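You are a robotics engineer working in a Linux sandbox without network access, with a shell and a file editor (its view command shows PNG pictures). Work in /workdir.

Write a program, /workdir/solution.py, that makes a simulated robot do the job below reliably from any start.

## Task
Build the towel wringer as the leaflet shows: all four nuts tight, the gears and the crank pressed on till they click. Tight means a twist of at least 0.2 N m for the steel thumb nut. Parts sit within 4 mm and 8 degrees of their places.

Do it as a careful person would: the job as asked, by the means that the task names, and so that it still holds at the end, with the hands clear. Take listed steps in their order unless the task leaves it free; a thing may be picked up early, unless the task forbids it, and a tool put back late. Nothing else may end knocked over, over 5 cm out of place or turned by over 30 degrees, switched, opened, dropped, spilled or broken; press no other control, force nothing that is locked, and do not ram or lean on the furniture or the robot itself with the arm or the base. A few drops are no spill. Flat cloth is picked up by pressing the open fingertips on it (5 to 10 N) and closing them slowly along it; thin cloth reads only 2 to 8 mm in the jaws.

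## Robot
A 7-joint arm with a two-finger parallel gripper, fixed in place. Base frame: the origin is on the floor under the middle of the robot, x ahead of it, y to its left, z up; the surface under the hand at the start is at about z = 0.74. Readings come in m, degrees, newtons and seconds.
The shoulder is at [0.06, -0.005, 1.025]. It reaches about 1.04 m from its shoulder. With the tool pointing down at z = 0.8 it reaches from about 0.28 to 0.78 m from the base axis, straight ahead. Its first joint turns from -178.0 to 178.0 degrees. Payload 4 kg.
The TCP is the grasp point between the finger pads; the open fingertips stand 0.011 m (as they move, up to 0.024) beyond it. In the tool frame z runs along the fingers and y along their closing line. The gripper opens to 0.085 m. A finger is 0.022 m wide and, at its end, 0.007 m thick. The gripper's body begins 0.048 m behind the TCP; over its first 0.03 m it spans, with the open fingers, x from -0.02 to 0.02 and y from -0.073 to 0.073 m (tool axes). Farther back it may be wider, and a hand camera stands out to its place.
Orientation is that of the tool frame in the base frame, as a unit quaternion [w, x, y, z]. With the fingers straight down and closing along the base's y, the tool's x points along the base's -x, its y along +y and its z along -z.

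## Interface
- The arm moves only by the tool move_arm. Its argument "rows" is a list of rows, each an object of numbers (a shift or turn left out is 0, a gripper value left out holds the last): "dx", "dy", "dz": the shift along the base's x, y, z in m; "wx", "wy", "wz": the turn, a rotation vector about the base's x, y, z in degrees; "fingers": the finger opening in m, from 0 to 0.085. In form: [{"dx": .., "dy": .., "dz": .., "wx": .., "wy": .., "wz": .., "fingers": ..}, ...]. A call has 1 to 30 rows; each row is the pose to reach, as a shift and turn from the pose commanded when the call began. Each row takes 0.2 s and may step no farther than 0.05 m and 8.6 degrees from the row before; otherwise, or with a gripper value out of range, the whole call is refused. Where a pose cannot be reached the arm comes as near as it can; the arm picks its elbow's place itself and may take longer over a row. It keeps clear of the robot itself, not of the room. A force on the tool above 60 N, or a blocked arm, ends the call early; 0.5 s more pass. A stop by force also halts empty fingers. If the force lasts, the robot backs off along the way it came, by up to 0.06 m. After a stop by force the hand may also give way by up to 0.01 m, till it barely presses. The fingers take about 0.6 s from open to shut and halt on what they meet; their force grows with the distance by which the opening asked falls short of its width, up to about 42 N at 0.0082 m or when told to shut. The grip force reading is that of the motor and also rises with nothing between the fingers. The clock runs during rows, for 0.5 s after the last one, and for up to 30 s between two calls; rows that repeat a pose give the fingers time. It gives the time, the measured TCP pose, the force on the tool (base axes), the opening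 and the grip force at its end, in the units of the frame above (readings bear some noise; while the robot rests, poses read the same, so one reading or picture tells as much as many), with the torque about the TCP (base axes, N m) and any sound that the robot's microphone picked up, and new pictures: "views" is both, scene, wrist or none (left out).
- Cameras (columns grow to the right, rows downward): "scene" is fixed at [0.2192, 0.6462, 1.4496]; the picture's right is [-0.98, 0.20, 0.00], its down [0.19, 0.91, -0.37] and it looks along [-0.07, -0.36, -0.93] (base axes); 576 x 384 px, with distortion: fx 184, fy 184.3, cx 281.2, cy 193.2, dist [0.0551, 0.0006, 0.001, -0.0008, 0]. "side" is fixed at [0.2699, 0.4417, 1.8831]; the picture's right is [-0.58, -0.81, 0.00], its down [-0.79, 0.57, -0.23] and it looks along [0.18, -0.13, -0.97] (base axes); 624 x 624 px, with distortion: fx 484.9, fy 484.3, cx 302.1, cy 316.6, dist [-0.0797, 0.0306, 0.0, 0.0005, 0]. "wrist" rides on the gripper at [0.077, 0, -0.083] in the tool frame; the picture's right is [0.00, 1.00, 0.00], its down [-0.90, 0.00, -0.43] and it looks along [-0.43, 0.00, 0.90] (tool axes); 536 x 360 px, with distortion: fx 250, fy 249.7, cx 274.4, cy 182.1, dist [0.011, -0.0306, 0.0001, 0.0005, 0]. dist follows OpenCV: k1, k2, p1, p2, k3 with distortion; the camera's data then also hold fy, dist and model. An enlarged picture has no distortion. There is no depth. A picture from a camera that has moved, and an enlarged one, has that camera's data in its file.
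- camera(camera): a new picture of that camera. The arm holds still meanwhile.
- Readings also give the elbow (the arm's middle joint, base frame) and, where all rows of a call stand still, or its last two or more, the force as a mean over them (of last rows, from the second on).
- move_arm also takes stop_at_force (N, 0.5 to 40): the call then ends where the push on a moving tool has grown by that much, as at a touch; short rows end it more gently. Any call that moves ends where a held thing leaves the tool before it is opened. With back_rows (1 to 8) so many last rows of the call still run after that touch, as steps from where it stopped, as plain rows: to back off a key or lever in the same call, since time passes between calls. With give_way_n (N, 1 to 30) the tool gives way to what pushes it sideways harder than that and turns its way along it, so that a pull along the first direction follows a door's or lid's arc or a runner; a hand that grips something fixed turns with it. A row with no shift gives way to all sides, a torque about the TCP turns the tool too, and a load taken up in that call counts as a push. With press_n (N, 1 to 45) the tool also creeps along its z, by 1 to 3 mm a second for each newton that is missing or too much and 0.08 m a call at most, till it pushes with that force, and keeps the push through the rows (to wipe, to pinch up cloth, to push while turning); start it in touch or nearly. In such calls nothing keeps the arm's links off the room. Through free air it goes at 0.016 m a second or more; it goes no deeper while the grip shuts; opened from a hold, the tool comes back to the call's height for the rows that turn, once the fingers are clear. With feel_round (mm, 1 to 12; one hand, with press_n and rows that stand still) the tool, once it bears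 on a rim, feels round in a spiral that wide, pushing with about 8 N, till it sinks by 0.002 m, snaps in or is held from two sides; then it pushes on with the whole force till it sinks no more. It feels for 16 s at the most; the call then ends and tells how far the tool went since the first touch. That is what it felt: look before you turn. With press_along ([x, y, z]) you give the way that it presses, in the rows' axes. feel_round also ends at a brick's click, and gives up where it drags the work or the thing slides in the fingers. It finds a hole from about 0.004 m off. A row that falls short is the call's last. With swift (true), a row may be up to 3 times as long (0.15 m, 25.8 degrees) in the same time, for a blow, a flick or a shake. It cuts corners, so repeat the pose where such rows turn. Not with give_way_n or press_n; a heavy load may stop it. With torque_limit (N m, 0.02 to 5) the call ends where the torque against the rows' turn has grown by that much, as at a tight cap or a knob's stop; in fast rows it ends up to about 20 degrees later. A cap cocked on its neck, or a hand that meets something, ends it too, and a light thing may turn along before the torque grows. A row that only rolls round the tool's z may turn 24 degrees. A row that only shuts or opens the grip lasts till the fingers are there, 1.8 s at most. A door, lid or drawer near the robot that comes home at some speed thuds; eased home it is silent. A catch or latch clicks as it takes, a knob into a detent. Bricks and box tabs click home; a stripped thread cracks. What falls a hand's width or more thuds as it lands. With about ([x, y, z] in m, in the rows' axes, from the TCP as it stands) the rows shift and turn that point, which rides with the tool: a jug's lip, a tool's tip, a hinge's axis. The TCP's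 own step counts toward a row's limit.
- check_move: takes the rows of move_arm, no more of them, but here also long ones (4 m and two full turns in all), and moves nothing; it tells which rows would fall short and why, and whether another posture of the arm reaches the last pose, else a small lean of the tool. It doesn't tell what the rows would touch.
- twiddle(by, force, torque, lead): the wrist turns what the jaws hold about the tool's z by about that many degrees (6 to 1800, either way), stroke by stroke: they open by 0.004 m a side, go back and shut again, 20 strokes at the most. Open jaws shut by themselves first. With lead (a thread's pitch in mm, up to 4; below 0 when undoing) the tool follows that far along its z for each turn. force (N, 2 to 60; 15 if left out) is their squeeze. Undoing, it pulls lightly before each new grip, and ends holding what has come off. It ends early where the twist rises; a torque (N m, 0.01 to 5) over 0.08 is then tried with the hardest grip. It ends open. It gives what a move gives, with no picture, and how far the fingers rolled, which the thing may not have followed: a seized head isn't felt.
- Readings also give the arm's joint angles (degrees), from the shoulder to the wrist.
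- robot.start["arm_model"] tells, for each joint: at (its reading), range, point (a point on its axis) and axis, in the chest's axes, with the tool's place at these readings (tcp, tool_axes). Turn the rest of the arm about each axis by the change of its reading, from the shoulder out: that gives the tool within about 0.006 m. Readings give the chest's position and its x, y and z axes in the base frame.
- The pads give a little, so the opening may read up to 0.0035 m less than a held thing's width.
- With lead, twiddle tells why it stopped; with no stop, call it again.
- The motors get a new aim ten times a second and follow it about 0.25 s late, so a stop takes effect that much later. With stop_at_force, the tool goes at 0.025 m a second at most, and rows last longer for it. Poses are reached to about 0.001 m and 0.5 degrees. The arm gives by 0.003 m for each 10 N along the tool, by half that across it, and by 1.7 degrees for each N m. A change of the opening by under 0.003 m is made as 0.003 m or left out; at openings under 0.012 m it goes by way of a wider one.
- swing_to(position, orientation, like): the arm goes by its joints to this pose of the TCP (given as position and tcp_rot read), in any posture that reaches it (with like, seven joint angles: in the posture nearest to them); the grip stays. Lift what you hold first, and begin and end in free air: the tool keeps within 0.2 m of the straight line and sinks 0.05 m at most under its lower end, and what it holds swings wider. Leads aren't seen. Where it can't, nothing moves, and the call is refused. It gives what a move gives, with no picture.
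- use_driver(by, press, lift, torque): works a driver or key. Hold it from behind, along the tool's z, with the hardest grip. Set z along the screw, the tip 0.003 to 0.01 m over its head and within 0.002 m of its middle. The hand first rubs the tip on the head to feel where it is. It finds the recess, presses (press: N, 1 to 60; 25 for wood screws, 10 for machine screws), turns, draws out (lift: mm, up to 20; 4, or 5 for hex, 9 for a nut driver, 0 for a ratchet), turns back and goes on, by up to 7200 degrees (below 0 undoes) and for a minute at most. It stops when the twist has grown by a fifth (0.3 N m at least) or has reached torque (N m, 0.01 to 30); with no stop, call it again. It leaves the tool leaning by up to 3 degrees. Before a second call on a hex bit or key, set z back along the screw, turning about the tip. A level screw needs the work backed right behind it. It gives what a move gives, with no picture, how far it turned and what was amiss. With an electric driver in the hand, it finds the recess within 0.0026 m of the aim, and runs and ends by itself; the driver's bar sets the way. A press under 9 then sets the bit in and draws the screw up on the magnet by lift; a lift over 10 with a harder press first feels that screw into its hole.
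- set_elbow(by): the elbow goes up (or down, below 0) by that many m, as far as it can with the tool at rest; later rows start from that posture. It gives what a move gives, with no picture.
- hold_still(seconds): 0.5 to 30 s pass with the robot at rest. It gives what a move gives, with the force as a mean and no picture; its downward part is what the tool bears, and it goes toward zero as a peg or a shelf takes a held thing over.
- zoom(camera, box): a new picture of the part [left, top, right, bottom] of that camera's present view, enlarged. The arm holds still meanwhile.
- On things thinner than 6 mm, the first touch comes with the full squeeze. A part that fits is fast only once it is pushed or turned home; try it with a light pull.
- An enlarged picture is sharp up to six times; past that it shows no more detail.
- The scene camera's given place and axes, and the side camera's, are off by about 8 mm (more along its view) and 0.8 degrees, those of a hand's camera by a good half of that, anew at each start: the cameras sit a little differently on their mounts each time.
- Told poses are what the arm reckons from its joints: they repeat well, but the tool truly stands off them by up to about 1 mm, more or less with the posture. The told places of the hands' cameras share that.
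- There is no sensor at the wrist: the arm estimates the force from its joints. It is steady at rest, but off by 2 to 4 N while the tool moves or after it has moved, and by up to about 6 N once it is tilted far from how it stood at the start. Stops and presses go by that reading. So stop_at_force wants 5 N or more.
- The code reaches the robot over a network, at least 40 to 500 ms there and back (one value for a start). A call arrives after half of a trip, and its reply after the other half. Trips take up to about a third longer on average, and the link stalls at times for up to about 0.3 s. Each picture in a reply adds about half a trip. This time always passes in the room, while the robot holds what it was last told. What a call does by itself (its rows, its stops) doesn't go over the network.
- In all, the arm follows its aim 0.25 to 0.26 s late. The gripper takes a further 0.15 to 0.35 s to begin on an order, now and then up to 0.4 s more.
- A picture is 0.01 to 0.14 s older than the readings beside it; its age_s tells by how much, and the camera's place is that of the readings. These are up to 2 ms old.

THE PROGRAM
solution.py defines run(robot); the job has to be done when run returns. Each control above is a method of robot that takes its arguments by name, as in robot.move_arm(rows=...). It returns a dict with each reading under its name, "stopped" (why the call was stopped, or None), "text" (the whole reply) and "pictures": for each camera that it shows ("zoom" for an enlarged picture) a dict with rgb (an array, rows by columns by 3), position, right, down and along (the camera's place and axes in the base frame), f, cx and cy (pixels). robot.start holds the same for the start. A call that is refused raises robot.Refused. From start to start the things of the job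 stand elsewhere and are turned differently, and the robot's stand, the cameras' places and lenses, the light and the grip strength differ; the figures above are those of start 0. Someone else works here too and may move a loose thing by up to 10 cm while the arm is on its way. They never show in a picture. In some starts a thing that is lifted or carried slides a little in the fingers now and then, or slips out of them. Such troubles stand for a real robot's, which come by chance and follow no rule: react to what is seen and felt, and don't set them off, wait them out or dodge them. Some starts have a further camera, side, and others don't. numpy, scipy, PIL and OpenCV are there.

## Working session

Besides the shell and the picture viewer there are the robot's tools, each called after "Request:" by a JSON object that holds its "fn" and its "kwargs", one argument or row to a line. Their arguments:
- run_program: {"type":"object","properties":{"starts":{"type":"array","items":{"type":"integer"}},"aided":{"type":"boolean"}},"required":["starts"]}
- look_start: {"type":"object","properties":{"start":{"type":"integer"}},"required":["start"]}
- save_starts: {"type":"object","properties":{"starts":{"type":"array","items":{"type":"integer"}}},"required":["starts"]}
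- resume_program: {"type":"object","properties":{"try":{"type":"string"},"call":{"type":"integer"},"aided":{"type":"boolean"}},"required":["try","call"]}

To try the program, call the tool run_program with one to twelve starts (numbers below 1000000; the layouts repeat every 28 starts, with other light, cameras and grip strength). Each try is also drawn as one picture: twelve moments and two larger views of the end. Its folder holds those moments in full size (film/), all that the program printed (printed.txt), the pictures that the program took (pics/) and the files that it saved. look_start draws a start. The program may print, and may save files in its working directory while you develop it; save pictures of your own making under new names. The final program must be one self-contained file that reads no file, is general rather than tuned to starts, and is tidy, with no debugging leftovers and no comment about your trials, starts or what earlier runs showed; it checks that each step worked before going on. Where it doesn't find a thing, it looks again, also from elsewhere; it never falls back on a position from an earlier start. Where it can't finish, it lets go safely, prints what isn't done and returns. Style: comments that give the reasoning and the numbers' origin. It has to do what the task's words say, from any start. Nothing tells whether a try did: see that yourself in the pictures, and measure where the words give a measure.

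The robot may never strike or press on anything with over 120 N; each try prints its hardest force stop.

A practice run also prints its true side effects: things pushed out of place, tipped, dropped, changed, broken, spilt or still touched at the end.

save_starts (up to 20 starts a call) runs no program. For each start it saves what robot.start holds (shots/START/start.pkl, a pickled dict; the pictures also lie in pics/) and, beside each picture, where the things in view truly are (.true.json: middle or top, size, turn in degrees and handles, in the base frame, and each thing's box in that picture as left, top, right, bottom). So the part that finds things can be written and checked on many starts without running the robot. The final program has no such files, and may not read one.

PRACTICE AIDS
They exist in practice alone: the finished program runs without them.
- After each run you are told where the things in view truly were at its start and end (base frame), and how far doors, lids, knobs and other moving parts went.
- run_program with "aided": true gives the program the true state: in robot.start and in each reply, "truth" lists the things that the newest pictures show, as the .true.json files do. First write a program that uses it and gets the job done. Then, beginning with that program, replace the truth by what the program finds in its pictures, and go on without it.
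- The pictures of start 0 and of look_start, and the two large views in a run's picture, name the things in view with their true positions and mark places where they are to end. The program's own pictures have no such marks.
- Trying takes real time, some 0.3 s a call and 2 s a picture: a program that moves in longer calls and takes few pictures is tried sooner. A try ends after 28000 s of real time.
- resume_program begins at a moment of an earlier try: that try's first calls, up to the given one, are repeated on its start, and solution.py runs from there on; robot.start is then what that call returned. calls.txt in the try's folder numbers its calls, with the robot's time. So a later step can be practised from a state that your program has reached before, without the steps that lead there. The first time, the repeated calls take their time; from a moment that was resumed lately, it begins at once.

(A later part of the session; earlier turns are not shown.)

```bash
cd /workdir; kill -- -$(cat /tmp/bash_jobs.1000/41d2b54fa28d/pid); cat src/a_geom.py src/c_parts.py
```

```text
import copy
import itertools
from collections import namedtuple
from functools import cached_property, lru_cache
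from operator import itemgetter

import cv2
import numpy as np
from scipy.spatial import ConvexHull
from scipy.spatial.transform import Rotation

# ---------------------------------------------------------------------------------------------
# Geometry. Lengths are in mm, angles in degrees, poses are 4 x 4 matrices.
# ---------------------------------------------------------------------------------------------

X, Y, Z = np.eye(3)
inv = np.linalg.inv
norm = np.linalg.norm
first, second = itemgetter(0), itemgetter(1)


def unit(v):
    return v / np.maximum(norm(v, axis=-1, keepdims=True), 1e-12)


def shift(x=0.0, y=0.0, z=0.0):
    pose = np.eye(4)
    pose[:3, 3] = x, y, z
    return pose


def turn(rotvec, about=(0, 0, 0)):
    pose = np.eye(4)
    pose[:3, :3] = cv2.Rodrigues(np.radians(np.asarray(rotvec, float)))[0]
    pose[:3, 3] = about - pose[:3, :3] @ about
    return pose


def rotvec_of(pose):
    return Rotation.from_matrix(pose[:3, :3]).as_rotvec(degrees=True)


def apply(pose, points):
    return np.asarray(points, float) @ pose[:3, :3].T + pose[:3, 3]


def from_axes(x, y, z, origin):
    u, _, vt = np.linalg.svd(np.column_stack([x, y, z]))
    pose = shift(*origin)
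    pose[:3, :3] = u @ vt
    return pose


def heading(v):
    return np.degrees(np.arctan2(v[1], v[0]))


def levelled(pose):
    """The pose that stands level at z = 0 under this one."""
    return shift(*pose[:2, 3]) @ turn(heading(pose[:, 0]) * Z)


def wrap(angle, period=360):
    return (angle + period / 2) % period - period / 2


def angle_between(a, b):
    return np.degrees(np.arccos(np.clip(unit(a) @ unit(b), -1, 1)))


def across(v):
    """Two unit vectors at right angles to v (or to each row of v) and to each other."""
    a = unit(np.cross(v, np.eye(3)[np.argmin(np.abs(v), axis=-1)]))
    return a, np.cross(unit(v), a)


class Box:
    """A cuboid between the given x, y and z limits."""

    def __init__(self, xs, ys, zs):
        self.low, self.high = np.sort(np.array([xs, ys, zs], float)).T
        self.planes = np.column_stack([np.r_[np.eye(3), -np.eye(3)], np.r_[self.high, -self.low]])
        self.corners = np.array(list(itertools.product(*zip(self.low, self.high))))

    def edges(self, step):
        for a, b in itertools.combinations(self.corners, 2):
            if np.count_nonzero(a != b) == 1:
                yield line(a, b, step)

    def limbs(self, eye, step):
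        return []


class Rod:
    """A cylinder or cut cone from point a to point b."""

    def __init__(self, a, b, radius, end_radius=None):
        self.a, self.b = np.array(a, float), np.array(b, float)
        self.ra, self.rb = radius, radius if end_radius is None else end_radius
        self.axis = unit(self.b - self.a)
        self.slope = (self.ra - self.rb) / norm(self.b - self.a)
        # For hiding and touching it counts as the inscribed twelve-sided prism.
        out = ring((0, 0, 0), self.axis, 1, np.inf)[0]
        sides = unit(out + self.slope * self.axis)
        reach = np.sum(sides * (self.a + out * self.ra * np.cos(np.pi / 12)), axis=1)
        self.planes = np.r_[np.column_stack([sides, reach]),
                            [np.r_[self.axis, self.axis @ self.b]],
                            [np.r_[-self.axis, -self.axis @ self.a]]]
        self.corners = np.r_[self.a + out * self.ra, self.b + out * self.rb]

    def edges(self, step):
        return [ring(self.a, self.axis, self.ra, step), ring(self.b, self.axis, self.rb, step)]

    def limbs(self, eye, step):
        """The two lines along which the sight from eye grazes the mantle."""
        along = (eye - self.a) @ self.axis
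        side = eye - self.a - along * self.axis
        cos = (self.ra - self.slope * along) / max(norm(side), 1e-6)
        if abs(cos) > 0.95:
            return []
        outs = [cos * unit(side) + sign * np.sqrt(1 - cos ** 2) * np.cross(self.axis, unit(side))
                for sign in (1, -1)]
        return [line(self.a + out * self.ra, self.b + out * self.rb, step) for out in outs]


def line(a, b, step):
    """Points about step apart on a straight edge, and its direction at each."""
    count = max(1, round(norm(b - a) / step))
    return a + np.outer((np.arange(count) + 0.5) / count, b - a), np.tile(unit(b - a), (count, 1))


def ring(centre, axis, radius, step):
    """Points about step apart on a circle (twelve at least), and its direction at each."""
    u, v = across(np.asarray(axis, float))
    angles = np.linspace(0, 2 * np.pi, max(12, round(2 * np.pi * radius / step)), endpoint=False)
    out = np.outer(np.cos(angles), u) + np.outer(np.sin(angles), v)
    return centre + radius * out, np.cross(axis, out)


class Shape:
    """A rigid thing: a union of convex solids, and the rims (centre, axis, radius) of its holes."""

    def __init__(self, solids, rims=(), step=2.0):
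        self.solids, self.step = solids, step
        self.corners = np.vstack([s.corners for s in solids])
        self.centre = (self.corners.min(0) + self.corners.max(0)) / 2
        self.half = self.corners.max(0) - self.centre
        self.radius = norm(self.corners - self.centre, axis=1).max()
        self.planes = np.vstack([s.planes for s in solids])
        self.first_plane = np.cumsum([0] + [len(s.planes) for s in solids[:-1]])
        points, tangents = map(np.vstack, zip(*[e for s in solids for e in s.edges(step)]))
        # Where half of a small circle round an edge is solid, it is only a seam in a flat face;
        # where all of it is, the edge is buried.
        u, v = across(tangents)
        solid = sum(self.distance(points + 0.2 * (np.cos(a) * u + np.sin(a) * v)) < 0
                    for a in (np.arange(8) + 0.5) * np.pi / 4)
        real = (solid != 4) & (solid != 8)
        pieces = [(points[real], tangents[real])] + [ring(*rim, step / 2) for rim in rims]
        self.points, self.tangents = map(np.vstack, zip(*pieces))
        self.feelers = np.vstack([self.corners, points[real][::max(1, int(4 / step))]])

    def distance(self, points):
        """A lower bound on each point's distance from the shape; below 0 inside."""
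        heights = points @ self.planes[:, :3].T - self.planes[:, 3]
        return np.maximum.reduceat(heights, self.first_plane, axis=1).min(axis=1)

    def hides(self, eye, points, grow=-0.1):
        """Which of the sight lines from eye to the points pass through the (grown) shape."""
        sights = unit(points - eye)
        if norm(np.cross(sights, self.centre - eye), axis=1).min() > self.radius + 2 * grow:
            return np.zeros(len(points), bool)
        room = self.planes[:, 3] + grow - self.planes[:, :3] @ eye
        rate = (points - eye) @ self.planes[:, :3].T
        cut = room / np.where(np.abs(rate) < 1e-9, 1e-9, rate)
        enter = np.maximum.reduceat(np.where(rate <= -1e-9, cut, 0), self.first_plane, axis=1)
        leave = np.minimum.reduceat(np.where(rate > -1e-9, cut, 1), self.first_plane, axis=1)
        return (np.maximum(enter, 0) < np.minimum(leave, 1)).any(axis=1)

    def outline(self, eye):
        """The edge points and their directions that show from eye, all in the shape's axes."""
        limbs = [limb for s in self.solids for limb in s.limbs(eye, self.step)]
        points, tangents = map(np.vstack, zip((self.points, self.tangents), *limbs))
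        shown = ~self.hides(eye, points)
        return points[shown], tangents[shown]


# ---------------------------------------------------------------------------------------------
# The kit. Sizes were measured by fitting these shapes to enlarged pictures from several sides.
# ---------------------------------------------------------------------------------------------

SIDES = (1, -1)
CORNERS = tuple(itertools.product(SIDES, SIDES))


def slab(half_x, half_y, bottom, top):
    return Box((-half_x, half_x), (-half_y, half_y), (bottom, top))


def mirrored(xs, ys, zs):
    """A box and those of its mirror images in x and y that differ from it."""
    spans = {(tuple(sorted(s * np.array(xs))), tuple(sorted(t * np.array(ys)))) for s, t in CORNERS}
    return [Box(x, y, zs) for x, y in sorted(spans)]


def lathe(*profile, at=(0, 0)):
    """A turned piece with the given (z, radius) profile."""
    return [Rod((*at, a[0]), (*at, b[0]), a[1], b[1])
            for a, b in zip(profile, profile[1:]) if a[0] != b[0]]


def holes(places, radius, *heights):
    return [((*place, z), Z, radius) for place in places for z in heights]


class Kind:
    """What is known of one kind of thing.

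    body maps materials to the solids by which it is sought; the first one leads the search.
    details are further solids. period is the turn about its z that leaves it unchanged (0 if it
    is round). It is laid out turned by laid, with its lowest point raised over the table; tipped
    lists the other turns in which it can come to rest, and wobble is the doubt about those. sure
    is the edge support from which it counts as seen: chance edges give up to 0.35, a well
    modelled thing 0.5 and more. bore gives the heights of the two mouths of a dark bore.
    """

    def __init__(self, name, count, body, details=(), rims=(), period=180, step=1.5,
                 laid=(0 * Z,), raised=0, tipped=(), wobble=0, skin=None, bore=(), sure=0.42):
        self.name, self.count, self.period = name, count, period
        self.wobble, self.bore, self.sure = wobble, bore, sure
        solids = [solid for group in body.values() for solid in group]
        self.shape = Shape(solids + list(details), rims, step)
        self.rough = Shape(solids, rims, self.shape.radius / 7)
        self.small = self.shape.radius < 70     # held, it shows whole in one picture
        self.skin = skin or {name: self.inside(group) for name, group in body.items()}
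        self.laid = [self.resting(turn(rotvec), raised) for rotvec in laid]
        self.rests = [self.resting(turn(rotvec), 0) for rotvec in (*laid, *tipped)]

    @staticmethod
    def inside(solids):
        shape = Shape(solids, step=100)
        points = np.random.default_rng(0).uniform(shape.corners.min(0), shape.corners.max(0),
                                                  (1500, 3))
        return points[shape.distance(points) < -0.5][:30]

    def foot(self, pose):
        return apply(pose, self.shape.corners)[:, 2].min()

    def resting(self, pose, height):
        return shift(z=height - self.foot(pose)) @ pose

    def looks(self, pose):
        """The materials that show from above in a pose, each with points of it."""
        if self.bore and abs(pose[2, 2]) > 0.9:
            return {"hole": np.array([self.bore[int(pose[2, 2] > 0)] * Z]), **self.skin}
        return self.skin


UPRIGHT_X, STUD_Y, PEG_Y = 100, 28, 66.1
STUDS = [(s * UPRIGHT_X, t * STUD_Y) for s, t in CORNERS]
PEGS = [(s * UPRIGHT_X, t * PEG_Y) for s, t in CORNERS]

FRAME = Kind(
    "frame", 1, step=4, sure=0.35,
    body={"green": [slab(125, 70, 0, 11), *mirrored((92.2, 107.8), (-35.6, 35.6), (1, 64.3)),
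                    *mirrored((92.2, 107.8), (12.8, 35.6), (64.3, 152.5)),
                    *mirrored((92.2, 107.8), (35.6, 84.7), (84, 94.3))]},
    details=[*mirrored((82.8, 85.6), (-32, 32), (1, 14.3)),
             *mirrored((24.6, 82.8), (29.2, 32), (1, 14.3)),
             *[rod for at in STUDS for rod in
               lathe((152.5, 6), (180, 6), (180, 2.9), (200.5, 2.9), (202, 2), at=at)],
             *[rod for at in PEGS for rod in lathe((94.3, 2.8), (106, 2.8), (108, 1.6), at=at)]])
PAN = Kind(
    "drip pan", 1, step=2, tipped=(180 * X, 90 * X), sure=0.33,     # its edges are mere glints
    body={"grey": [slab(76, 23, 0, 1.6), *mirrored((-76, 76), (25, 27), (1.6, 21)),
                   *mirrored((78, 80), (-23, 23), (1.6, 21))]})
BLOCK = Kind(
    "bearing block", 2, step=1, tipped=(90 * X, 90 * Y, 180 * X),
    body={"brass": [slab(11.35, 11.85, 0, 11.7),
                    *mirrored((-11.35, 11.35), (6.7, 11.85), (11.7, 26)),
                    *mirrored((8.7, 11.35), (11.85, 16.9), (0, 26))]})
LOWER_ROLLER = Kind(
    "lower roller", 1, period=0, step=2, laid=(90 * Y,), raised=5.6,
    body={"white": lathe((-86, 22), (86, 22))},
    details=[*lathe((-113.5, 5.9), (-88, 5.9), (-88, 20), (-86, 22)),
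             *lathe((86, 22), (88, 20), (88, 5.9), (113.5, 5.9), (113.5, 5), (127.5, 5),
                    (127.5, 4), (142.5, 4), (143.5, 3))])
UPPER_ROLLER = Kind(
    "upper roller", 1, period=0, step=2, laid=(90 * Y,), raised=5.6,
    body={"blue": lathe((-86, 22), (86, 22))},
    details=[*[rod for s in SIDES for rod in lathe(*[(s * z, r) for z, r in (
                 (86, 22), (88, 20), (88, 15), (90.3, 15), (90.3, 11.7), (109, 11.7), (109, 5.9),
                 (113.5, 5.9))])],
             *lathe((113.5, 5), (123.5, 5), (124.5, 4))])
BOARD = Kind(
    "feed board", 2, step=2, raised=18, body={"wood": [slab(113, 22, 0, 8)]},
    rims=holes([(s * UPRIGHT_X, 0) for s in SIDES], 3.8, 0, 8))
SADDLE = Kind(
    "pressure saddle", 2, step=1, tipped=(90 * X, 90 * Y, 143 * X, 128 * Y, 180 * X),
    body={"white": [slab(11.4, 11.9, 4.7, 13.8), *mirrored((8.7, 11.4), (11.9, 16.9), (4.7, 13.8)),
                    *lathe((13.8, 4.9), (22, 4.9))]},
    details=[*mirrored((-8.6, 8.6), (8, 11.8), (0, 4.7)), *lathe((22, 4.9), (24, 3.5))])
SPRING = Kind(
    "spring", 2, period=0, step=1, raised=1, tipped=(90 * Y,),
    body={"red": lathe((1, 8.7), (25, 8.7))}, rims=holes([(0, 0)], 5.4, 1, 25))
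BRIDGE = Kind(
    "bridge", 1, step=2, raised=18, rims=holes(STUDS, 3.9, 0, 8),
    body={"green": [slab(86.3, 16, 0, 8), *mirrored((86.3, 114), (-39.9, 39.9), (0, 8))]})
NUT = Kind(
    "thumb nut", 4, period=0, step=1, tipped=(90 * Y, 180 * Y), bore=(1, 14),
    body={"grey": lathe((0, 7), (4.4, 7), (4.4, 12.4), (15, 12.4))},
    rims=holes([(0, 0)], 4, 0) + holes([(0, 0)], 3.3, 15))
GEAR = Kind(
    "gear", 2, period=0, tipped=(90 * Y, 180 * Y), sure=0.3,        # its teeth are not modelled
    body={"black": lathe((0, 22.8), (10, 22.8))}, rims=holes([(0, 0)], 5.3, 0, 10))
CRANK = Kind(
    "crank", 1, period=360, laid=(90 * X, -90 * X, 0 * X), rims=holes([(0, 0)], 4.1, 0, 16),
    wobble=(0, 0, 0.7, 3, 3, 0),        # it lies on its hub and its handle
    body={"brown": lathe((13, 9), (45, 9.4), at=(61, 0)),
          "green": [*lathe((0, 11), (16, 11)), Box((8, 61), (-7, 7), (0, 7))]},
    details=[*lathe((0, 7), (7, 7), (7, 6), (13, 9), at=(61, 0)),
             *lathe((45, 9.4), (56, 5.9), at=(61, 0))])

# The rollers look alike end for end but for these shaft ends, which take the gears.
SHAFT_ENDS = {LOWER_ROLLER: Shape(lathe((128, 4), (143, 4)), step=1),
              UPPER_ROLLER: Shape(lathe((120, 5), (124, 5)), step=1)}
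# A gear looks alike on both sides but for this chamfer of its bore, which has to go on first.
CHAMFER = Shape(lathe((0, 6.3), (0.3, 6.3)), step=0.5)
OVERTURNED = turn(180 * X, GEAR.shape.centre)

# An A3 sheet that leans back by 30 degrees, ruled into three rows.
LEAFLET = Kind(
    "leaflet", 1, period=360, step=10, sure=0.3, laid=(60 * X,),
    body={"print": [Box((-210, 210), (0, 297), (-1.5, 0)), Box((-203, 203), (8, 94), (0, 0.2)),
                    Box((-203, 203), (181, 267), (0, 0.2))]},
    skin={"print": np.array([(x, y, 0) for x in range(-175, 176, 25) for y in (25, 70)])})

# What stays on the table, in the axes of the thing that it bears.
FIXTURES = {
    LEAFLET: Shape([Box((-210, 210), (0, 297), (-120, -2))], step=10),
    BRIDGE: Shape([slab(60, 24, -18, -14), *mirrored((47, 60), (-24, 24), (-14, 0))], step=4),
    BOARD: Shape([slab(70, 38, -18, -15), *mirrored((57, 70), (-38, 38), (-14, 0))], step=4),
    **dict.fromkeys(SHAFT_ENDS, Shape([Box((14, 28), (-40, 40), (-68, 68))], step=4))}

# The large ones come first, as each find hides its pixels from the later searches.
KINDS = (FRAME, LEAFLET, BRIDGE, UPPER_ROLLER, LOWER_ROLLER, BOARD, CRANK, GEAR, BLOCK, SPRING,
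         PAN, SADDLE, NUT)

# The doubt about the pose of a thing that lies on the table, and of one that fell on other things.
ON_TABLE, ASKEW = (5, 5, 0.01, 0.01, 0.01, 8), (5, 5, 6, 8, 8, 8)
# The heights of those: the frame's base, the laden racks, the boards, the posts and the bridge.
LEDGES = (12, 26, 103, 150, 188)


def scan(view, kind, rest, props=()):
    """(score, pose) of where a kind seems to lie as rest does; on one of the props, if given."""
    blockers = view.hand + view.blockers
    view = view.halved if kind.shape.radius > 100 else view
    looks = kind.looks(rest)
    material, points = next(iter(looks.items()))
    anchor, foot = apply(rest, points.mean(0)), kind.foot(rest)
    free = ~view.silhouette(blockers, foot + 2)
    scale = view.scale(view.on_level(view.middle, anchor[2])[0])
    girth = max(0.3, 0.3 * scale * np.median(np.std(points, axis=0)))
    like = cv2.GaussianBlur(view.paint(material) * free, (0, 0), girth)
    # A thing's middle may be a bore or in shade, and the frame's covered by what is built in.
    like = cv2.morphologyEx(like, cv2.MORPH_DILATE if kind is FRAME else cv2.MORPH_CLOSE,
                            np.ones((1 + int((90 if kind is FRAME else 12) * scale),) * 2))
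    edgy = cv2.GaussianBlur(view.edge_maps.max(0) * free, (0, 0), 0.4 * scale * kind.shape.radius)
    stride = 2 if len(points) > 1 else 1
    spots = view.on_level(
        stride * np.argwhere(((like > 0.45) & (edgy > 0.08))[::stride, ::stride])[:, ::-1],
        anchor[2])
    out = norm((spots - SHOULDER)[:, :2], axis=1)
    spots = spots[(out > 245) & (out < 1150)]      # past the robot's own stand, and not too far
    if props:
        spots = spots[np.min([shape.distance(apply(inv(pose), spots + (foot - anchor[2]) * Z))
                              for shape, pose in props], axis=0) < 5 + kind.shape.radius / 3]
    # What is hidden or outside the picture counts neither for nor much against a pose.
    layers = [np.where(free, layer, 0.2) for layer in view.edge_maps]
    layers += [np.where(free, view.paint(name), 0.3) for name in looks]
    layers = np.pad(np.float32(layers), ((0, 0), (1, 1), (1, 1)), constant_values=0.25)
    period = kind.period if abs(rest[2, 2]) > 0.99 else 360 if kind.period else 180
    yaws = np.arange(0, max(period, 1), np.degrees(2.5 / (scale * kind.shape.radius)))
    found = []
    # Within a tile the outline is seen from much the same side.
    tiles = (spots[:, :2] // 150) @ (1, 100)
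    for tile in (spots[tiles == key] for key in np.unique(tiles)):
        moves = np.float32((tile - tile.mean(0)) @ view.pose[:3, :3]).T[:, :, None]

        def gather(points, layer):
            x, y, z = moves + np.float32((points - view.eye) @ view.pose[:3, :3]).T[:, None]
            column, row = (
                (along / z * np.float32(focal) + np.float32(middle + 1.5)).clip(0, int(size) + 1)
                .astype(np.int32) for along, focal, middle, size
                in zip((x, y), view.focal, view.middle, view.size))
            return layers.take((np.int32(layer) * layers.shape[1] + row) * layers.shape[2]
                               + column).mean(1)

        for yaw in yaws:
            pose = shift(*tile.mean(0)) @ turn(yaw * Z) @ shift(*-anchor) @ rest
            if kind is LEAFLET and abs(wrap(heading(pose[:, 1]) - heading(tile[0]))) > 50:
                continue        # it stands facing the reader
            points, _, normals = view.trace(kind.rough, pose)
            some = slice(None, None, len(points) // 70 + 1)
            score = gather(points[some], np.round(heading(normals[some].T) / 22.5) % 8)
            for layer, skin in enumerate(looks.values(), 8):
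                score *= gather(apply(pose, skin), layer) ** (1 / len(looks))
            found += [(score[k], tile[k], yaw)
                      for k in np.argsort(-score)[:max(3, 200 // len(yaws))] if score[k] > 0.08]
    peaks = []
    for score, spot, yaw in sorted(found, key=first, reverse=True):
        if all(norm(spot - other) > 15 or abs(wrap(yaw - turned, period or 1)) > 40
               for _, other, turned in peaks):
            peaks.append((score, spot, yaw))
            if len(peaks) == kind.count + 9:
                break
    return [(score, shift(*spot) @ turn(yaw * Z) @ shift(*-anchor) @ rest)
            for score, spot, yaw in peaks]


def likeness(views, kind, pose):
    """How well (0-1) the colours at a pose suit the kind."""
    shares = []
    for name, skin in kind.looks(pose).items():
        values = []
        for view in views:
            points = apply(pose, skin)
            column, row = view.project(points[view.sees(points)]).round().astype(int).T
            values += list(view.paint(name)[row, column])
        shares.append(np.mean(values) if values else 0.3)
    return np.prod(shares) ** (1 / len(shares))


def candidates(views, kind, rests, props=()):
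    """Poses of a kind that the views bear out together, the best first, with their scores."""
    guesses = [(score, pose, index) for index, view in enumerate(views) for rest in rests
               for score, pose in scan(view, kind, rest, props)]
    if not guesses:
        return []
    scores, poses, sources = map(np.array, zip(*guesses))
    centres = (poses @ np.r_[kind.shape.centre, 1])[:, :3]
    near = norm(centres[:, None] - centres, axis=2) < 7 + kind.shape.radius / 15
    # What truly lies on the table turns up at the same spot in several views.
    votes = sum(np.max(near * scores * (sources == index), axis=1) for index in set(sources))
    chosen = []
    for k in np.argsort(-scores * np.sqrt(votes)):
        if near[k, chosen].sum() < 3 and len(chosen) < 8 + 5 * kind.count:
            chosen.append(k)
    found = [fit(views, kind.shape, pose, ASKEW if props else ON_TABLE, (6, 4, 2))
             for pose in poses[chosen]]
    return sorted(((support * likeness(views, kind, pose), pose) for pose, support in found),
                  key=first, reverse=True)
```

```bash
cd /workdir; cat src/e_scene.py src/f_grasp.py
```

```text
# ---------------------------------------------------------------------------------------------
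# What stands where, and the ways between.
# ---------------------------------------------------------------------------------------------

class Thing:
    """One part of the kit, where it is believed to be."""

    def __init__(self, kind, pose):
        self.kind, self.pose = kind, pose
        self.built_in = None        # its pose in the frame's axes, once it is there
        self.barred = []            # tool poses on the way to which the hand met something

    @property
    def centre(self):
        return apply(self.pose, self.kind.shape.centre)

    @property
    def body(self):
        return self.kind.shape, self.pose

    def bars(self, tool):
        return any(norm(rotvec_of(tool @ inv(other))) < 25 and norm((tool - other)[:3, 3]) < 14
                   for other in self.barred)


def gap(bodies, others, enough=30.0):
    """The least distance between two lists of (shape, pose), up to enough."""
    for one, two in itertools.product(bodies, others):
        apart = norm(apply(one[1], one[0].centre) - apply(two[1], two[0].centre))
        if apart < one[0].radius + two[0].radius + max(enough, 0):
            for (shape, pose), (other, other_pose) in ((one, two), (two, one)):
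                points = apply(inv(pose) @ other_pose, other.feelers)
                near = np.all(np.abs(points - shape.centre) < shape.half + max(enough, 0), axis=1)
                if near.any():
                    enough = min(enough, shape.distance(points[near]).min())
    return enough


def depth_in(outline, points):
    """How far inside a convex outline on the table each point is."""
    return -np.max(points[:, :2] @ outline.equations[:, :2].T + outline.equations[:, 2], axis=1)


def hand_bodies(pose, opening):
    return [(finger_shape(round(opening)), pose), (WRIST_SHAPE, pose)]


def around_shoulder(bearing, radius, height):
    return apply(turn(bearing * Z), (radius, 0, height)) + SHOULDER * (1, 1, 0)


def from_shoulder(point):
    """A point's bearing and level distance from the shoulder."""
    return heading(point - SHOULDER), norm((point - SHOULDER)[:2])


def looking(eye, target, roll=0):
    """The tool pose for a look from eye at target; unrolled, the camera is on the far side."""
    along = unit(target - eye)
    right = unit(np.cross(np.cross(along, np.cross(eye - SHOULDER, Z)), along))
    return from_axes(right, np.cross(along, right), along, eye) @ turn(roll * Z) @ inv(CAMERA)


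def raised(pose, height, bend, aside):
    """Postures for a pose taken to a height: straight up first, then by up to aside mm off that."""
    out = unit((apply(pose, -WRIST_TO_TCP * Z) - SHOULDER) * (1, 1, 0))
    ways = [0 * out, -10 * out] + [far * apply(turn(angle * Z), out) for far in (25, 50, 90, 150)
                                   for angle in (180, 0, 135, -135, 90, -90) if far <= aside]
    for way in ways if height > pose[2, 3] else ways[:1]:
        joints = posture(shift(*way[:2], max(0, height - pose[2, 3])) @ pose, bend)
        if joints is not None:
            yield joints


class Scene:
    """The table and all that is known to be on it."""

    def __init__(self):
        self.table = 740.0      # as told; measured once the frame is found
        self.things = []
        # (shape, pose) of the robot's column, and later of the racks and of the leaflet's prop
        self.fixtures = [(Shape(lathe((-285, 120), (150, 120)), step=20), shift(*SHOULDER))]
        self.frame = None
        self.extent = None      # the outline of where the kit lay at first
        self.bounds = None      # the outline that the hand keeps within, for fear of walls

    def fence(self):
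        centres = np.array([thing.centre for thing in self.things])
        self.extent = ConvexHull(np.vstack([ring(at, Z, 1, np.inf)[0] for at in centres])[:, :2])
        self.bounds = ConvexHull(np.vstack([ring(SHOULDER, Z, 420, 50)[0]] + [
            ring(at, Z, 160, 50)[0] for at in centres])[:, :2])

    def of(self, kind):
        return [thing for thing in self.things if thing.kind is kind]

    def loose(self, kind):
        return [thing for thing in self.of(kind) if thing.built_in is None]

    def bodies(self, *left_out):
        return [thing.body for thing in self.things if thing not in left_out]

    def obstacles(self, *left_out):
        return self.bodies(*left_out) + self.fixtures

    def move(self, thing, pose):
        thing.pose = pose
        for other in self.things:
            if thing is self.frame and other.built_in is not None:
                other.pose = pose @ other.built_in

    def admits(self, thing):
        """Whether a new thing's place is not taken by a known one."""
        if thing.kind is LEAFLET and (self.frame.centre - thing.centre) @ thing.pose[:3, 2] < 0:
            return False        # it faces the work
        others = self.bodies() + self.fixtures * (thing.kind not in FIXTURES)
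        return (gap([thing.body], others, 1) > -2
                and all(norm(thing.centre - other.centre) > 12 for other in self.things))

    def screens(self, thing, pose, tool):
        """Whether other things hide much of a thing at a pose from the camera on the tool."""
        eye, points = apply(tool, CAMERA[:3, 3]), apply(pose, thing.kind.rough.points)
        return np.mean(np.any([shape.hides(apply(inv(at), eye), apply(inv(at), points), 1.0)
                               for shape, at in self.bodies(thing)], axis=0)) > 0.4

    def room(self, bodies, *left_out, enough=30.0):
        """How far some bodies keep from the table and from all on it, up to enough."""
        corners = np.vstack([apply(pose, shape.corners) for shape, pose in bodies])
        if self.bounds:
            enough = min(enough, depth_in(self.bounds, corners).min())
        return gap(bodies, self.obstacles(*left_out), min(enough, corners[:, 2].min() - self.table))


# ---------------------------------------------------------------------------------------------
# Where the parts go, and how to hold them for it.
# ---------------------------------------------------------------------------------------------

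class Seat:
    """A part's place in the frame's axes; the gears are at the frame's +x end.

    The part comes in against the direction out, and can first catch on something entry mm from
    home. Where the hand can't follow it all the way, it may slide the last drop mm by itself.
    The last thread mm are screwed.
    """

    def __init__(self, kind, pose, entry, drop=0, thread=0, out=Z):
        self.kind, self.pose, self.out = kind, pose, out
        self.entry, self.drop, self.thread = entry, drop, thread


LOWER_SHAFT, UPPER_SHAFT = shift(z=82.5) @ turn(90 * Y), shift(z=126.5) @ turn(90 * Y)

# In the leaflet's order. The heights are the parts' sizes added up.
SEATS = [Seat(PAN, shift(z=12), 3),
         *[Seat(BLOCK, shift(s * UPRIGHT_X, 0, 65), 88, drop=24) for s in SIDES],
         Seat(LOWER_ROLLER, LOWER_SHAFT, 30),
         *[Seat(BOARD, shift(0, s * PEG_Y, 95), 13) for s in SIDES],
         Seat(UPPER_ROLLER, UPPER_SHAFT, 36),
         *[Seat(SADDLE, shift(s * UPRIGHT_X, 0, 138), 15, drop=10) for s in SIDES],
         *[Seat(SPRING, shift(s * UPRIGHT_X, 0, 152), 10) for s in SIDES],
         Seat(BRIDGE, shift(z=180), 22),
         *[Seat(NUT, shift(*at, 188), 14, thread=6) for at in STUDS],
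         Seat(GEAR, shift(113) @ LOWER_SHAFT, 31, out=X),
         Seat(GEAR, shift(113) @ UPPER_SHAFT, 12, out=X),
         Seat(CRANK, shift(127.5) @ LOWER_SHAFT, 16, out=X)]

Grasp = namedtuple("Grasp", "pose width point cost")    # pose: the tool's, in the part's axes
# The part's pose, the tool's in its axes, and the mm by which the fingers open and the part falls.
Station = namedtuple("Station", "pose tool play drop")
Plan = namedtuple("Plan", "cost thing grasp pick place")

# The hand stops this far short of a grasp to look: small parts are then clear of the fingers.
STAND_OFF = shift(z=-55)


def pinches(point, closing, approach, width, depths, cost=0.0, leans=range(-180, 180, 15),
            lean_cost=0.02, lead=0):
    """Grasps round a point: leaning about the closing line, with the tips depths beyond it.

    On a low part, leaning pads go on by up to lead mm, so that their lowest corners bear on it.
    """
    grasps = []
    for side, lean, (rank, depth) in itertools.product(SIDES, leans, enumerate(depths)):
        pose = (from_axes(np.cross(side * closing, approach), side * closing, approach, point)
                @ shift(np.copysign(lead * np.sin(np.radians(2 * lean)), lean)) @ turn(lean * Y)
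                @ shift(z=depth - fingertip(width)))
        grasps.append(Grasp(pose, width, np.array(point, float),
                            cost + 0.5 * rank + lean_cost * min(abs(lean), 60)))
    return grasps


def bar_pinches(middle, along, approach, width, depths, offsets, rolls=(0,)):
    """Grasps across a long part, best near its middle and with the nearer end well in view."""
    grasps = []
    for offset, roll in itertools.product(offsets, rolls):
        rolled = apply(turn(roll * along), approach)
        # Rolled, the tips go deeper, so that the upper one still bears on the part.
        deeper = np.add(depths, width / 2 * np.sin(np.radians(abs(roll))))
        for grasp in pinches(middle + offset * along, np.cross(rolled, along), rolled, width,
                             deeper, abs(offset) / 30 + abs(roll) / 3, range(-50, 51, 10), 0.01):
            ends = apply(inv(grasp.pose @ CAMERA), middle + np.outer(SIDES, 115 * along))
            shown = np.all(ends[:, 1] > -0.68 * ends[:, 2])     # below the picture's upper edge
            grasps.append(grasp._replace(cost=grasp.cost + 2 * (not shown)))
    return grasps


GRASPS = {
    PAN: bar_pinches(11 * Z, X, -Z, 54, (2, -2), (0, 15, 30)),
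    BLOCK: (pinches(13 * Z, X, -Z, 23, (-2, 4)) + pinches(13 * Z, Y, -Z, 34, (4, -2), 1)
            + pinches(13 * Z, Z, X, 26, (4, -2), 1)),
    LOWER_ROLLER: bar_pinches(3 * Z, Z, X, 44, (12, 7), (0, 10, -10)),
    UPPER_ROLLER: bar_pinches(0 * Z, Z, X, 44, (12, 7), (0, 10, -10)),
    BOARD: bar_pinches(4 * Z, X, -Z, 44, (8, 5, 2, -0.5), (0, 20, 35, 90),
                       rolls=(0, 5, -5, 10, -10, 15, -15)),
    SADDLE: pinches(9.3 * Z, X, -Z, 23, (2, -1)) + pinches(9.3 * Z, Y, -Z, 34, (4, -1), 1),
    SPRING: pinches(13 * Z, X, -Z, 17.5, (3, -1)),
    BRIDGE: bar_pinches(4 * Z, X, -Z, 32, (8, 5, 2, -1), (0, 15, 28)),
    NUT: pinches(9.5 * Z, X, -Z, 25.5, (5, 2, -1, -5.5), lead=7),
    GEAR: pinches(5 * Z, X, -Z, 44, (3, 0, -2.5, -6), lead=8),
    CRANK: (pinches(8 * Z, Y, -Z, 22, (3, 1, -2), lead=8)
            + pinches(61 * X + 30 * Z, X, -Z, 18.5, (8, 4, 1), 1)),
}


def likes(kind, pose):
    """The poses in which a kind looks the same as in this one."""
    return [pose @ turn(angle * Z) for angle in range(0, 360, kind.period or 10)]


def reaches(poses, grasp):
    """(effort, part's pose) for those of the poses at which the arm can hold the grasp."""
    found = []
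    for pose in poses:
        tool = pose @ grasp.pose
        joints = best_posture(tool) if tool[2, 2] < -0.2 else None
        if joints is not None:
            found.append((strain(joints) + 1 + tool[2, 2] + 3 * abs(tool[2, 1]), pose))
    return sorted(found, key=first)


def finger_play(scene, thing, pose, tool, width, way, plays):
    """The first of plays by which the fingers can be open round a thing and on the way off it."""
    def roomy(opening, shares):
        # 1.2 mm is a little more than the arm's error.
        return all(scene.room(hand_bodies(shift(*share * way) @ tool, opening), thing,
                              enough=2) >= 1.2 for share in shares)

    if roomy(width, [0]) and follows(best_posture(tool),
                                     [shift(*share * way) @ tool for share in (0.3, 0.6, 1)]):
        for play in plays:
            if (gap(hand_bodies(tool, width + play), [(thing.kind.shape, pose)], 2) >= 1.5
                    and roomy(width + play, (0, 0.1, 0.25, 0.45, 0.7, 1))):
                return play
    return None


def picks_of(scene, thing, grasp, reached):
    """(effort, Station) for those of the reached poses at which the fingers get at a thing."""
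    # A small thing in a tight spot may be taken askew: the jaws turn it square as they shut.
    skews = (0, 12, -12, 24, -24) if thing.kind in (BLOCK, SADDLE) else (0,)
    for skew, blind, (effort, pose) in itertools.product(skews, (False, True), reached):
        tool = turn(skew * Z, apply(pose, grasp.point)) @ pose @ grasp.pose
        if thing.bars(tool) or scene.screens(thing, pose, tool @ STAND_OFF) != blind:
            continue
        play = finger_play(scene, thing, pose, tool, grasp.width, -60 * tool[:3, 2],
                           np.array([14, 9, 5]) + abs(skew) / 2)
        if play:
            hand = [body for back in (0, 25, 50)
                    for body in hand_bodies(tool @ shift(z=-back), grasp.width)]
            tight = 10 - gap(hand, scene.obstacles(thing), 10)
            yield (effort + (14 - play) / 8 + tight / 6 + abs(skew) / 2 + 2 * blind,
                   Station(pose, inv(pose) @ tool, play, 0))


def places_of(scene, thing, grasp, reached, seat):
    """(effort, Station) for those of the reached poses at which the fingers can leave a thing."""
    out, entry = (scene.frame.pose[:3, :3] @ seat.out, seat.entry) if seat else (Z, 10)
    drops = range(0, seat.drop + 1, 2) if seat else [0]
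    for (effort, pose), drop in itertools.product(reached, drops):
        held = shift(z=drop) @ pose
        play = finger_play(scene, thing, held, held @ grasp.pose, grasp.width, (entry + 30) * out,
                           plays=[8])
        if play:
            lined_up = shift(*(entry + 8) * out) @ pose
            blind = bool(seat) and scene.screens(thing, lined_up, lined_up @ grasp.pose)
            yield effort + drop / 12 + 2 * blind, Station(pose, grasp.pose, play, drop)


def plan_move(scene, thing, start, goal, seat=None):
    """The best Plan to take a thing from start to goal (its seat, or a place on the table)."""
    kind = thing.kind
    starts, goals = likes(kind, start), likes(kind, goal)
    options = []
    for grasp in GRASPS[kind]:
        # A nut is turned about the tool's z; the crank is pushed on by its hub.
        if seat and (kind is NUT and grasp.pose[2, 2] > -0.999 or kind is CRANK and grasp.point[0]):
            continue
        picks = reaches(starts, grasp)
        places = picks and reaches(goals, grasp)
        if places:
            options.append((grasp.cost + picks[0][0] + places[0][0], grasp, picks, places))
    best = None
    for hope, grasp, picks, places in sorted(options, key=first):
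        if best and hope > best.cost - 0.2:
            break
        pick = min(itertools.islice(picks_of(scene, thing, grasp, picks), 3),
                   key=first, default=None)
        place = pick and next(places_of(scene, thing, grasp, places, seat), None)
        if place and (not best or grasp.cost + pick[0] + place[0] < best.cost):
            best = Plan(grasp.cost + pick[0] + place[0], thing, grasp, pick[1], place[1])
    return best


def free_spots(scene, thing):
    """Spots in easy reach with the most room round them. Amid the kit, there is surely table."""
    spots = np.array([around_shoulder(bearing, radius, scene.table)
                      for bearing in range(-88, 89, 4) for radius in range(400, 641, 30)])
    spots = spots[depth_in(scene.extent, spots) > 15]
    room = np.min([shape.distance(apply(inv(pose), spots + height * Z)) - height / 2
                   for shape, pose in scene.obstacles(thing) for height in (5, 90)], axis=0)
    merit = np.minimum(room, thing.kind.shape.radius + 50) - norm(spots - thing.centre, axis=1) / 25
    chosen = []
    for spot in spots[np.argsort(-merit)]:
        if all(norm(spot - other) > 55 for other in chosen):
            chosen.append(spot)
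    return chosen[:5]


def stopovers(scene, thing, rests):
    """Poses in which a thing can be put down, the handiest first."""
    kind = thing.kind
    for spot, rest in itertools.product(free_spots(scene, thing), rests):
        period = (kind.period or 1) if abs(rest[2, 2]) > 0.99 else 360
        for yaw in range(0, period, 45):
            pose = (shift(*spot) @ turn((from_shoulder(spot)[0] + yaw) * Z)
                    @ shift(*-apply(rest, kind.shape.centre)[:2]) @ rest)
            if gap([(kind.shape, pose)], scene.obstacles(thing)) > 12:
                yield pose


def plan_stopover(scene, thing, seat):
    """A Plan that puts a thing down where it can be gripped anew for its seat, or None."""
    kind = thing.kind

    def by_way_of(rests, onward):
        # The cheapest of the first few stopovers that lead on, and the costs from each that does.
        options, costs = [], []
        for pose in stopovers(scene, thing, rests):
            cost = onward(pose)
            if cost < np.inf:
                costs.append((cost, pose))
                plan = plan_move(scene, thing, thing.pose, pose)
                options += [(plan.cost + cost, plan)] if plan else []
            if len(options) == 6 or len(costs) == 16:
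                break
        return min(options, key=first, default=(0, None))[1], sorted(costs, key=first)

    def cost_of(start, goal, seat=None):
        plan = plan_move(scene, thing, start, goal, seat)
        return plan.cost if plan else np.inf

    def cost_by_lasts(pose):
        costs = (cost + cost_of(pose, last) for cost, last in lasts[:8])
        return next(filter(np.isfinite, costs), np.inf)

    plan, lasts = by_way_of([kind.rests[len(kind.laid) - 1]],
                            lambda pose: cost_of(pose, scene.frame.pose @ seat.pose, seat))
    # What lies on its head, or with its top away from the robot, is stood up in two goes.
    on_a_side = [rest for rest in kind.rests if abs(rest[2, 2]) < 0.1]
    return plan or by_way_of(on_a_side, cost_by_lasts)[0]


# The frame is slid by a grip across both posts of one upright, with the palm above its studs.
FRAME_GRASP = Grasp(shift(UPRIGHT_X, 0, 164) @ FINGERS_DOWN, 72, np.array([UPRIGHT_X, 0, 150]), 0)
# Drawn sideways there, a plate that bears on its corners turns about this point by itself. A turn
# about any other point takes a torque that wrings the posts out of the fingers.
PIVOT = -130 * X
# The room that the wringer takes once it is built; nothing could be lifted from under its boards.
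BUILT = Shape([slab(125, 92, 0, 200)], step=10)


def handy(scene, pose, spare):
    """Whether nuts, gears and crank can be put on a frame at this pose, give or take spare mm."""
    def reached(tools):
        postures = (posture(shift(*way) @ tool) for tool in tools
                    for way in spare * np.array([X, -X, Y, -Y]))
        return all(joints is not None and joints[3] > 20 for joints in postures)

    def pushes(places, slants):
        # places are the ends of the push as the frame's (x, z); slants are the tool's (dip, spin).
        for dip, spin in slants:
            tools = [pose @ shift(out, 0, height) @ turn(spin * X) @ turn(-dip * Y)
                     @ from_axes(Z, Y, -X, 22 * X) for out, height in places]
            if reached(tools) and scene.room(hand_bodies(tools[0], 52), *scene.things) > 10:
                return True
        return False

    crank = [(CRANK.rough, pose @ shift(out) @ SEATS[-1].pose) for out in (0, 45)]
    return (reached(shift(*at) @ turn(from_shoulder(at)[0] * Z) @ FINGERS_DOWN
                    for at in apply(pose, [(*stud, 255) for stud in STUDS]))
            and pushes(((180, 82), (118, 82), (160, 126)), ((30, 0), (30, 25), (30, -25)))
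            and pushes(((182, 82), (135, 82)), ((30, 0), (45, 0)))
            and scene.room(crank, *scene.things) > 5 + spare / 8)


def frame_grip(way):
    """The handier tool pose, in the frame's axes, for sliding it through some poses; or None."""
    options = []
    for roll in (0, 180):
        grip = FRAME_GRASP.pose @ turn(roll * Z)
        path = [posture(pose @ shift(z=up) @ grip) for pose in way for up in (0, 70)]
        if all(joints is not None for joints in path) and np.ptp(path, axis=0).max() < 180:
            options.append((max(map(strain, path)), grip))
    return min(options, key=first, default=(0, None))[1]


def plan_slide(scene):
    """The least slide that makes the frame handy: its poses, and the loose things in its way.

    Held by one end, it is drawn lengthways, turned, and drawn again. The poses have that end at +x.
    """
    frame, best = scene.frame, None
    riding = [thing for thing in scene.things if thing is frame or thing.built_in is not None]
    small = [thing for thing in scene.things if thing.kind.small and thing not in riding]
    options = [((abs(pull) + abs(more)) / 50 + abs(angle) / 20, start, pull, angle, more)
               for start in likes(FRAME, frame.pose) for pull in range(-80, 201, 20)
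               for angle in range(-60, 61, 5) for more in range(-90, 91, 30)]
    for cost, start, pull, angle, more in sorted(options, key=first):
        if best and cost > best[0]:
            break
        end = start @ shift(pull) @ turn(angle * Z, PIVOT) @ shift(more)
        if (depth_in(scene.extent, apply(end, np.outer(SIDES, UPRIGHT_X * X))).min() < -20
                or not any(handy(scene, pose, 12) for pose in likes(FRAME, end))):
            continue
        way = [start @ shift(a * pull) @ turn(b * angle * Z, PIVOT) @ shift(c * more)
               for a, b, c in np.clip((np.arange(13)[:, None] - (0, 4, 10)) / (4, 6, 2), 0, 1)]
        bodies = [(FRAME.rough, pose) for pose in way] + [(BUILT, end)]
        if frame_grip(way) is not None and gap(bodies, scene.obstacles(*riding, *small)) > 10:
            blocking = [thing for thing in small if gap(bodies, [thing.body]) < 14]
            if not best or cost + 2 * len(blocking) < best[0]:
                best = cost + 2 * len(blocking), way, blocking
    if not best:
        raise Trouble("there is no room to bring the frame within reach")
    return best[1:]
```

```bash
cd /workdir; cat src/h_work.py
```

```text
# ---------------------------------------------------------------------------------------------
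# Taking things and putting them down.
# ---------------------------------------------------------------------------------------------

TOUCH = 7       # N; the force reading is off by up to 4 N while the arm moves


class Handler(Scout):
    """Grips things, keeps track of how they sit in the fingers, and sets them on the table."""

    def __init__(self, robot):
        super().__init__(robot)
        self.grasp = self.pick = None       # how and where the held thing was taken
        self.gripped = None     # the pose in the fingers that the held thing is expected to keep

    def feel(self, way, step, force=TOUCH):
        """Shift the tool by way, step mm a row, or till it touches; gives the mm left to go."""
        arm = self.arm
        end, left = arm.aim[:3, 3] + way, norm(way)
        for _ in range(4):
            before, stopped = left, arm.move(shift(*left * unit(way)) @ arm.aim, step,
                                             stop_at_force=force)
            left = (end - arm.pose[:3, 3]) @ unit(way)
            # The reading's drift can stop it too; only a real touch does so twice in one place.
            if not stopped or before - left < 1 or left < 2:
                break
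            step = 1 if left < 10 else 2
        log("feel", way, "left %.1f" % left)
        return left

    def find_again(self, thing):
        """Look for a thing that is not where it was: nearby first, then all over the table."""
        self.scene.things.remove(thing)
        stands = self.look_from(places_near(thing.centre, (12, -8)))
        self.search([thing.kind], stands, fallen=True)
        self.survey([thing.kind], fallen=True)

    def check_place(self, thing):
        thing.pose, support, _ = self.close_up(thing)
        if support < 0.9 * thing.kind.sure:
            self.find_again(thing)

    def take(self, plan):
        """Grip a thing as planned and lift it, looking at it till the fingers stand round it."""
        arm, thing, grasp, pick = self.arm, plan.thing, plan.grasp, plan.pick
        thing.pose = pick.pose
        log("take", thing.kind.name, "%.1f" % plan.cost, thing.centre, grasp.pose[:3, 3], grasp.pose[:3, 2], plan.pick.play, plan.place.drop)

        def still_there(within):
            if self.scene.screens(thing, thing.pose, arm.pose):
                return
            pose, support, _ = self.close_up(thing)
            if support < 0.75 * thing.kind.sure or norm((pose - thing.pose)[:3, 3]) > within:
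                self.ease(thing.pose @ pick.tool @ STAND_OFF)
                self.find_again(thing)
                raise Trouble("it was no longer where it had been seen")
            thing.pose = pose

        self.open_to(grasp.width + pick.play)
        self.travel(thing.pose @ pick.tool @ STAND_OFF)
        still_there(7)
        tool = thing.pose @ pick.tool
        self.ease(tool @ shift(z=-35))
        left = self.feel(35 * tool[:3, 2], 4)
        still_there(2.5 + thing.kind.shape.radius / 60)
        if left > 2.5:
            thing.barred.append(tool)
            self.ease(tool @ STAND_OFF)
            raise Trouble("the fingers met something on their way to it")
        arm.grip(0)
        # The jaws centre it and square it up; along their faces it stays where it lay.
        off = apply(inv(arm.pose) @ thing.pose, grasp.point) - apply(inv(grasp.pose), grasp.point)
        self.held, self.grasp, self.pick = thing, grasp, pick
        self.hold = self.gripped = shift(*off * (1, 0, 1)) @ inv(grasp.pose)
        log("gripped", thing.kind.name, arm.opening, off)
        self.check_grip()
        self.feel(8 * Z, 2, 20)
        above = self.above(arm.aim, arm.joints, arm.aim[2, 3] + 30, aside=50, spare=2, margin=1)
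        self.ease(tool @ STAND_OFF if above is None else tool_pose(above))
        self.measure_hold()

    def holding(self):
        # The pads give by up to 3.5 mm.
        return self.held and -5 < self.arm.opening - self.grasp.width < 3

    def check_grip(self):
        if not self.holding():
            raise Trouble(f"the fingers read {self.arm.opening:.0f} mm, not {self.grasp.width:.0f}")

    def views_of_held(self):
        """A view of a small held thing; for a long one, the whole view and its end enlarged."""
        kind, tool = self.held.kind, self.arm.pose
        if kind.small:
            middle = apply(tool @ self.hold, kind.shape.centre)
            return [self.picture(middle, max(42, kind.shape.radius + 5))]
        ends = apply(self.hold, np.outer(SIDES, 0.8 * kind.shape.half * (kind.shape.half > 70)))
        return [self.picture(), self.picture(apply(tool, ends[np.argmax(ends[:, 0])]), 38)]

    def measure_hold(self):
        """Look how the held thing sits in the fingers; gives the views, which show more besides."""
        self.check_grip()
        thing, shape, tool = self.held, self.held.kind.shape, self.arm.pose
        views = self.past(self.views_of_held(), thing)
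        basis = tool @ shift(*apply(self.gripped, self.grasp.point))
        roll = 2 if thing.kind is BOARD else 0.3    # gripped aslant, a board may right itself
        loose = min(1, 35 / shape.radius)           # the jaws square up long things well
        # One camera tells depth poorly, so the depth at which the thing was gripped holds, unless
        # the picture is clearly better explained by its having slid.
        doubt = 1.2 * loose, 0.4, 0.01, roll, 0.4, 0.5 * loose
        pose, support = fit(views, shape, tool @ self.gripped, doubt, (2, 1.2, 0.8, 0.6), basis)
        # A slide goes downward along the pads' faces, and may tilt it about the closing line.
        down = unit(-tool[2, :3] * (1, 0, 1))
        basis = basis @ from_axes(np.cross(Y, down), Y, down, 0 * Z)
        local, slides = inv(basis) @ tool @ self.gripped, []
        for far, tilt in itertools.product((0, 4, 9), (0, 4, -4, 10, -10, 20, -20)):
            guess = basis @ motion((0, 0, far, 0, tilt, 0)) @ local
            doubt = 0.3, 0.4, 3 if far else 0.01, roll, 4, 0.3
            slid, better = fit(views, shape, guess, doubt, (4, 2.5, 1.5, 0.8), basis)
            change = inv(basis) @ slid @ inv(local)
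            swung = np.radians(abs(rotvec_of(change)[1])) * shape.radius
            if change[2, 3] > -0.5 and max(change[2, 3], swung) > 2:
                slides.append((better, slid))
        better, slid = max(slides, key=first, default=(0, pose))
        log("hold", *[x for p, s in ((pose, support), (slid, better)) for d in [inv(basis) @ p @ inv(tool @ self.gripped) @ basis] for x in (d[:3, 3].round(1), rotvec_of(d).round(1), "%.2f" % s)])
        if max(support, better) < FAINT and self.scene.screens(thing, tool @ self.hold, tool):
            return views
        # The spring's slanting coils and a gear's teeth mimic a tilt, so they take more evidence.
        if better > support + {SPRING: max(0.2, support / 2), GEAR: 0.16}.get(thing.kind, 0.08):
            log("SLID")
            pose, support, self.gripped = slid, better, inv(tool) @ slid
        if support < FAINT:
            raise Trouble("it does not sit in the fingers as it should")
        self.hold, thing.pose = inv(tool) @ pose, pose
        return views

    def place_for(self, goal, seat=None):
        """The Station at goal for the thing as it now sits in the fingers, or None."""
        grasp = self.grasp._replace(pose=inv(self.gripped))
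        reached = reaches(likes(self.held.kind, goal), grasp)
        return next(places_of(self.scene, self.held, grasp, reached, seat), (0, None))[1]

    def has_slid(self):
        change = self.gripped @ self.grasp.pose
        return norm(rotvec_of(change)) > 3 or norm(change[:3, 3]) > 4

    def let_go(self, play):
        self.arm.grip(max(self.grasp.width, self.arm.opening) + play)
        self.held.pose, self.held = self.arm.pose @ self.hold, None

    def put_down(self, place=None):
        """Set the held thing down: at a planned place, else where it lay or where there is room."""
        thing = self.held
        if place is None or self.has_slid():
            goals = itertools.chain([(place or self.pick).pose],
                                    stopovers(self.scene, thing, thing.kind.rests))
            place = next(filter(None, map(self.place_for, goals)), None)
        # If the hand can't level it, it goes back the way it came, and its old place levels it.
        place = place._replace(tool=inv(self.hold)) if place else self.pick
        tool = place.pose @ place.tool
        sag = max(0, thing.kind.foot(place.pose) - thing.kind.foot(tool @ self.hold))
        self.travel(shift(z=30 + sag) @ tool)
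        self.ease(shift(z=10 + sag) @ tool)
        self.feel(-(10.5 + sag) * Z, 1.5, TOUCH if sag < 1 else BUMP)
        self.let_go(place.play)
        self.ease(shift(z=40) @ self.arm.aim)
        thing.pose = place.pose
        self.check_place(thing)
```

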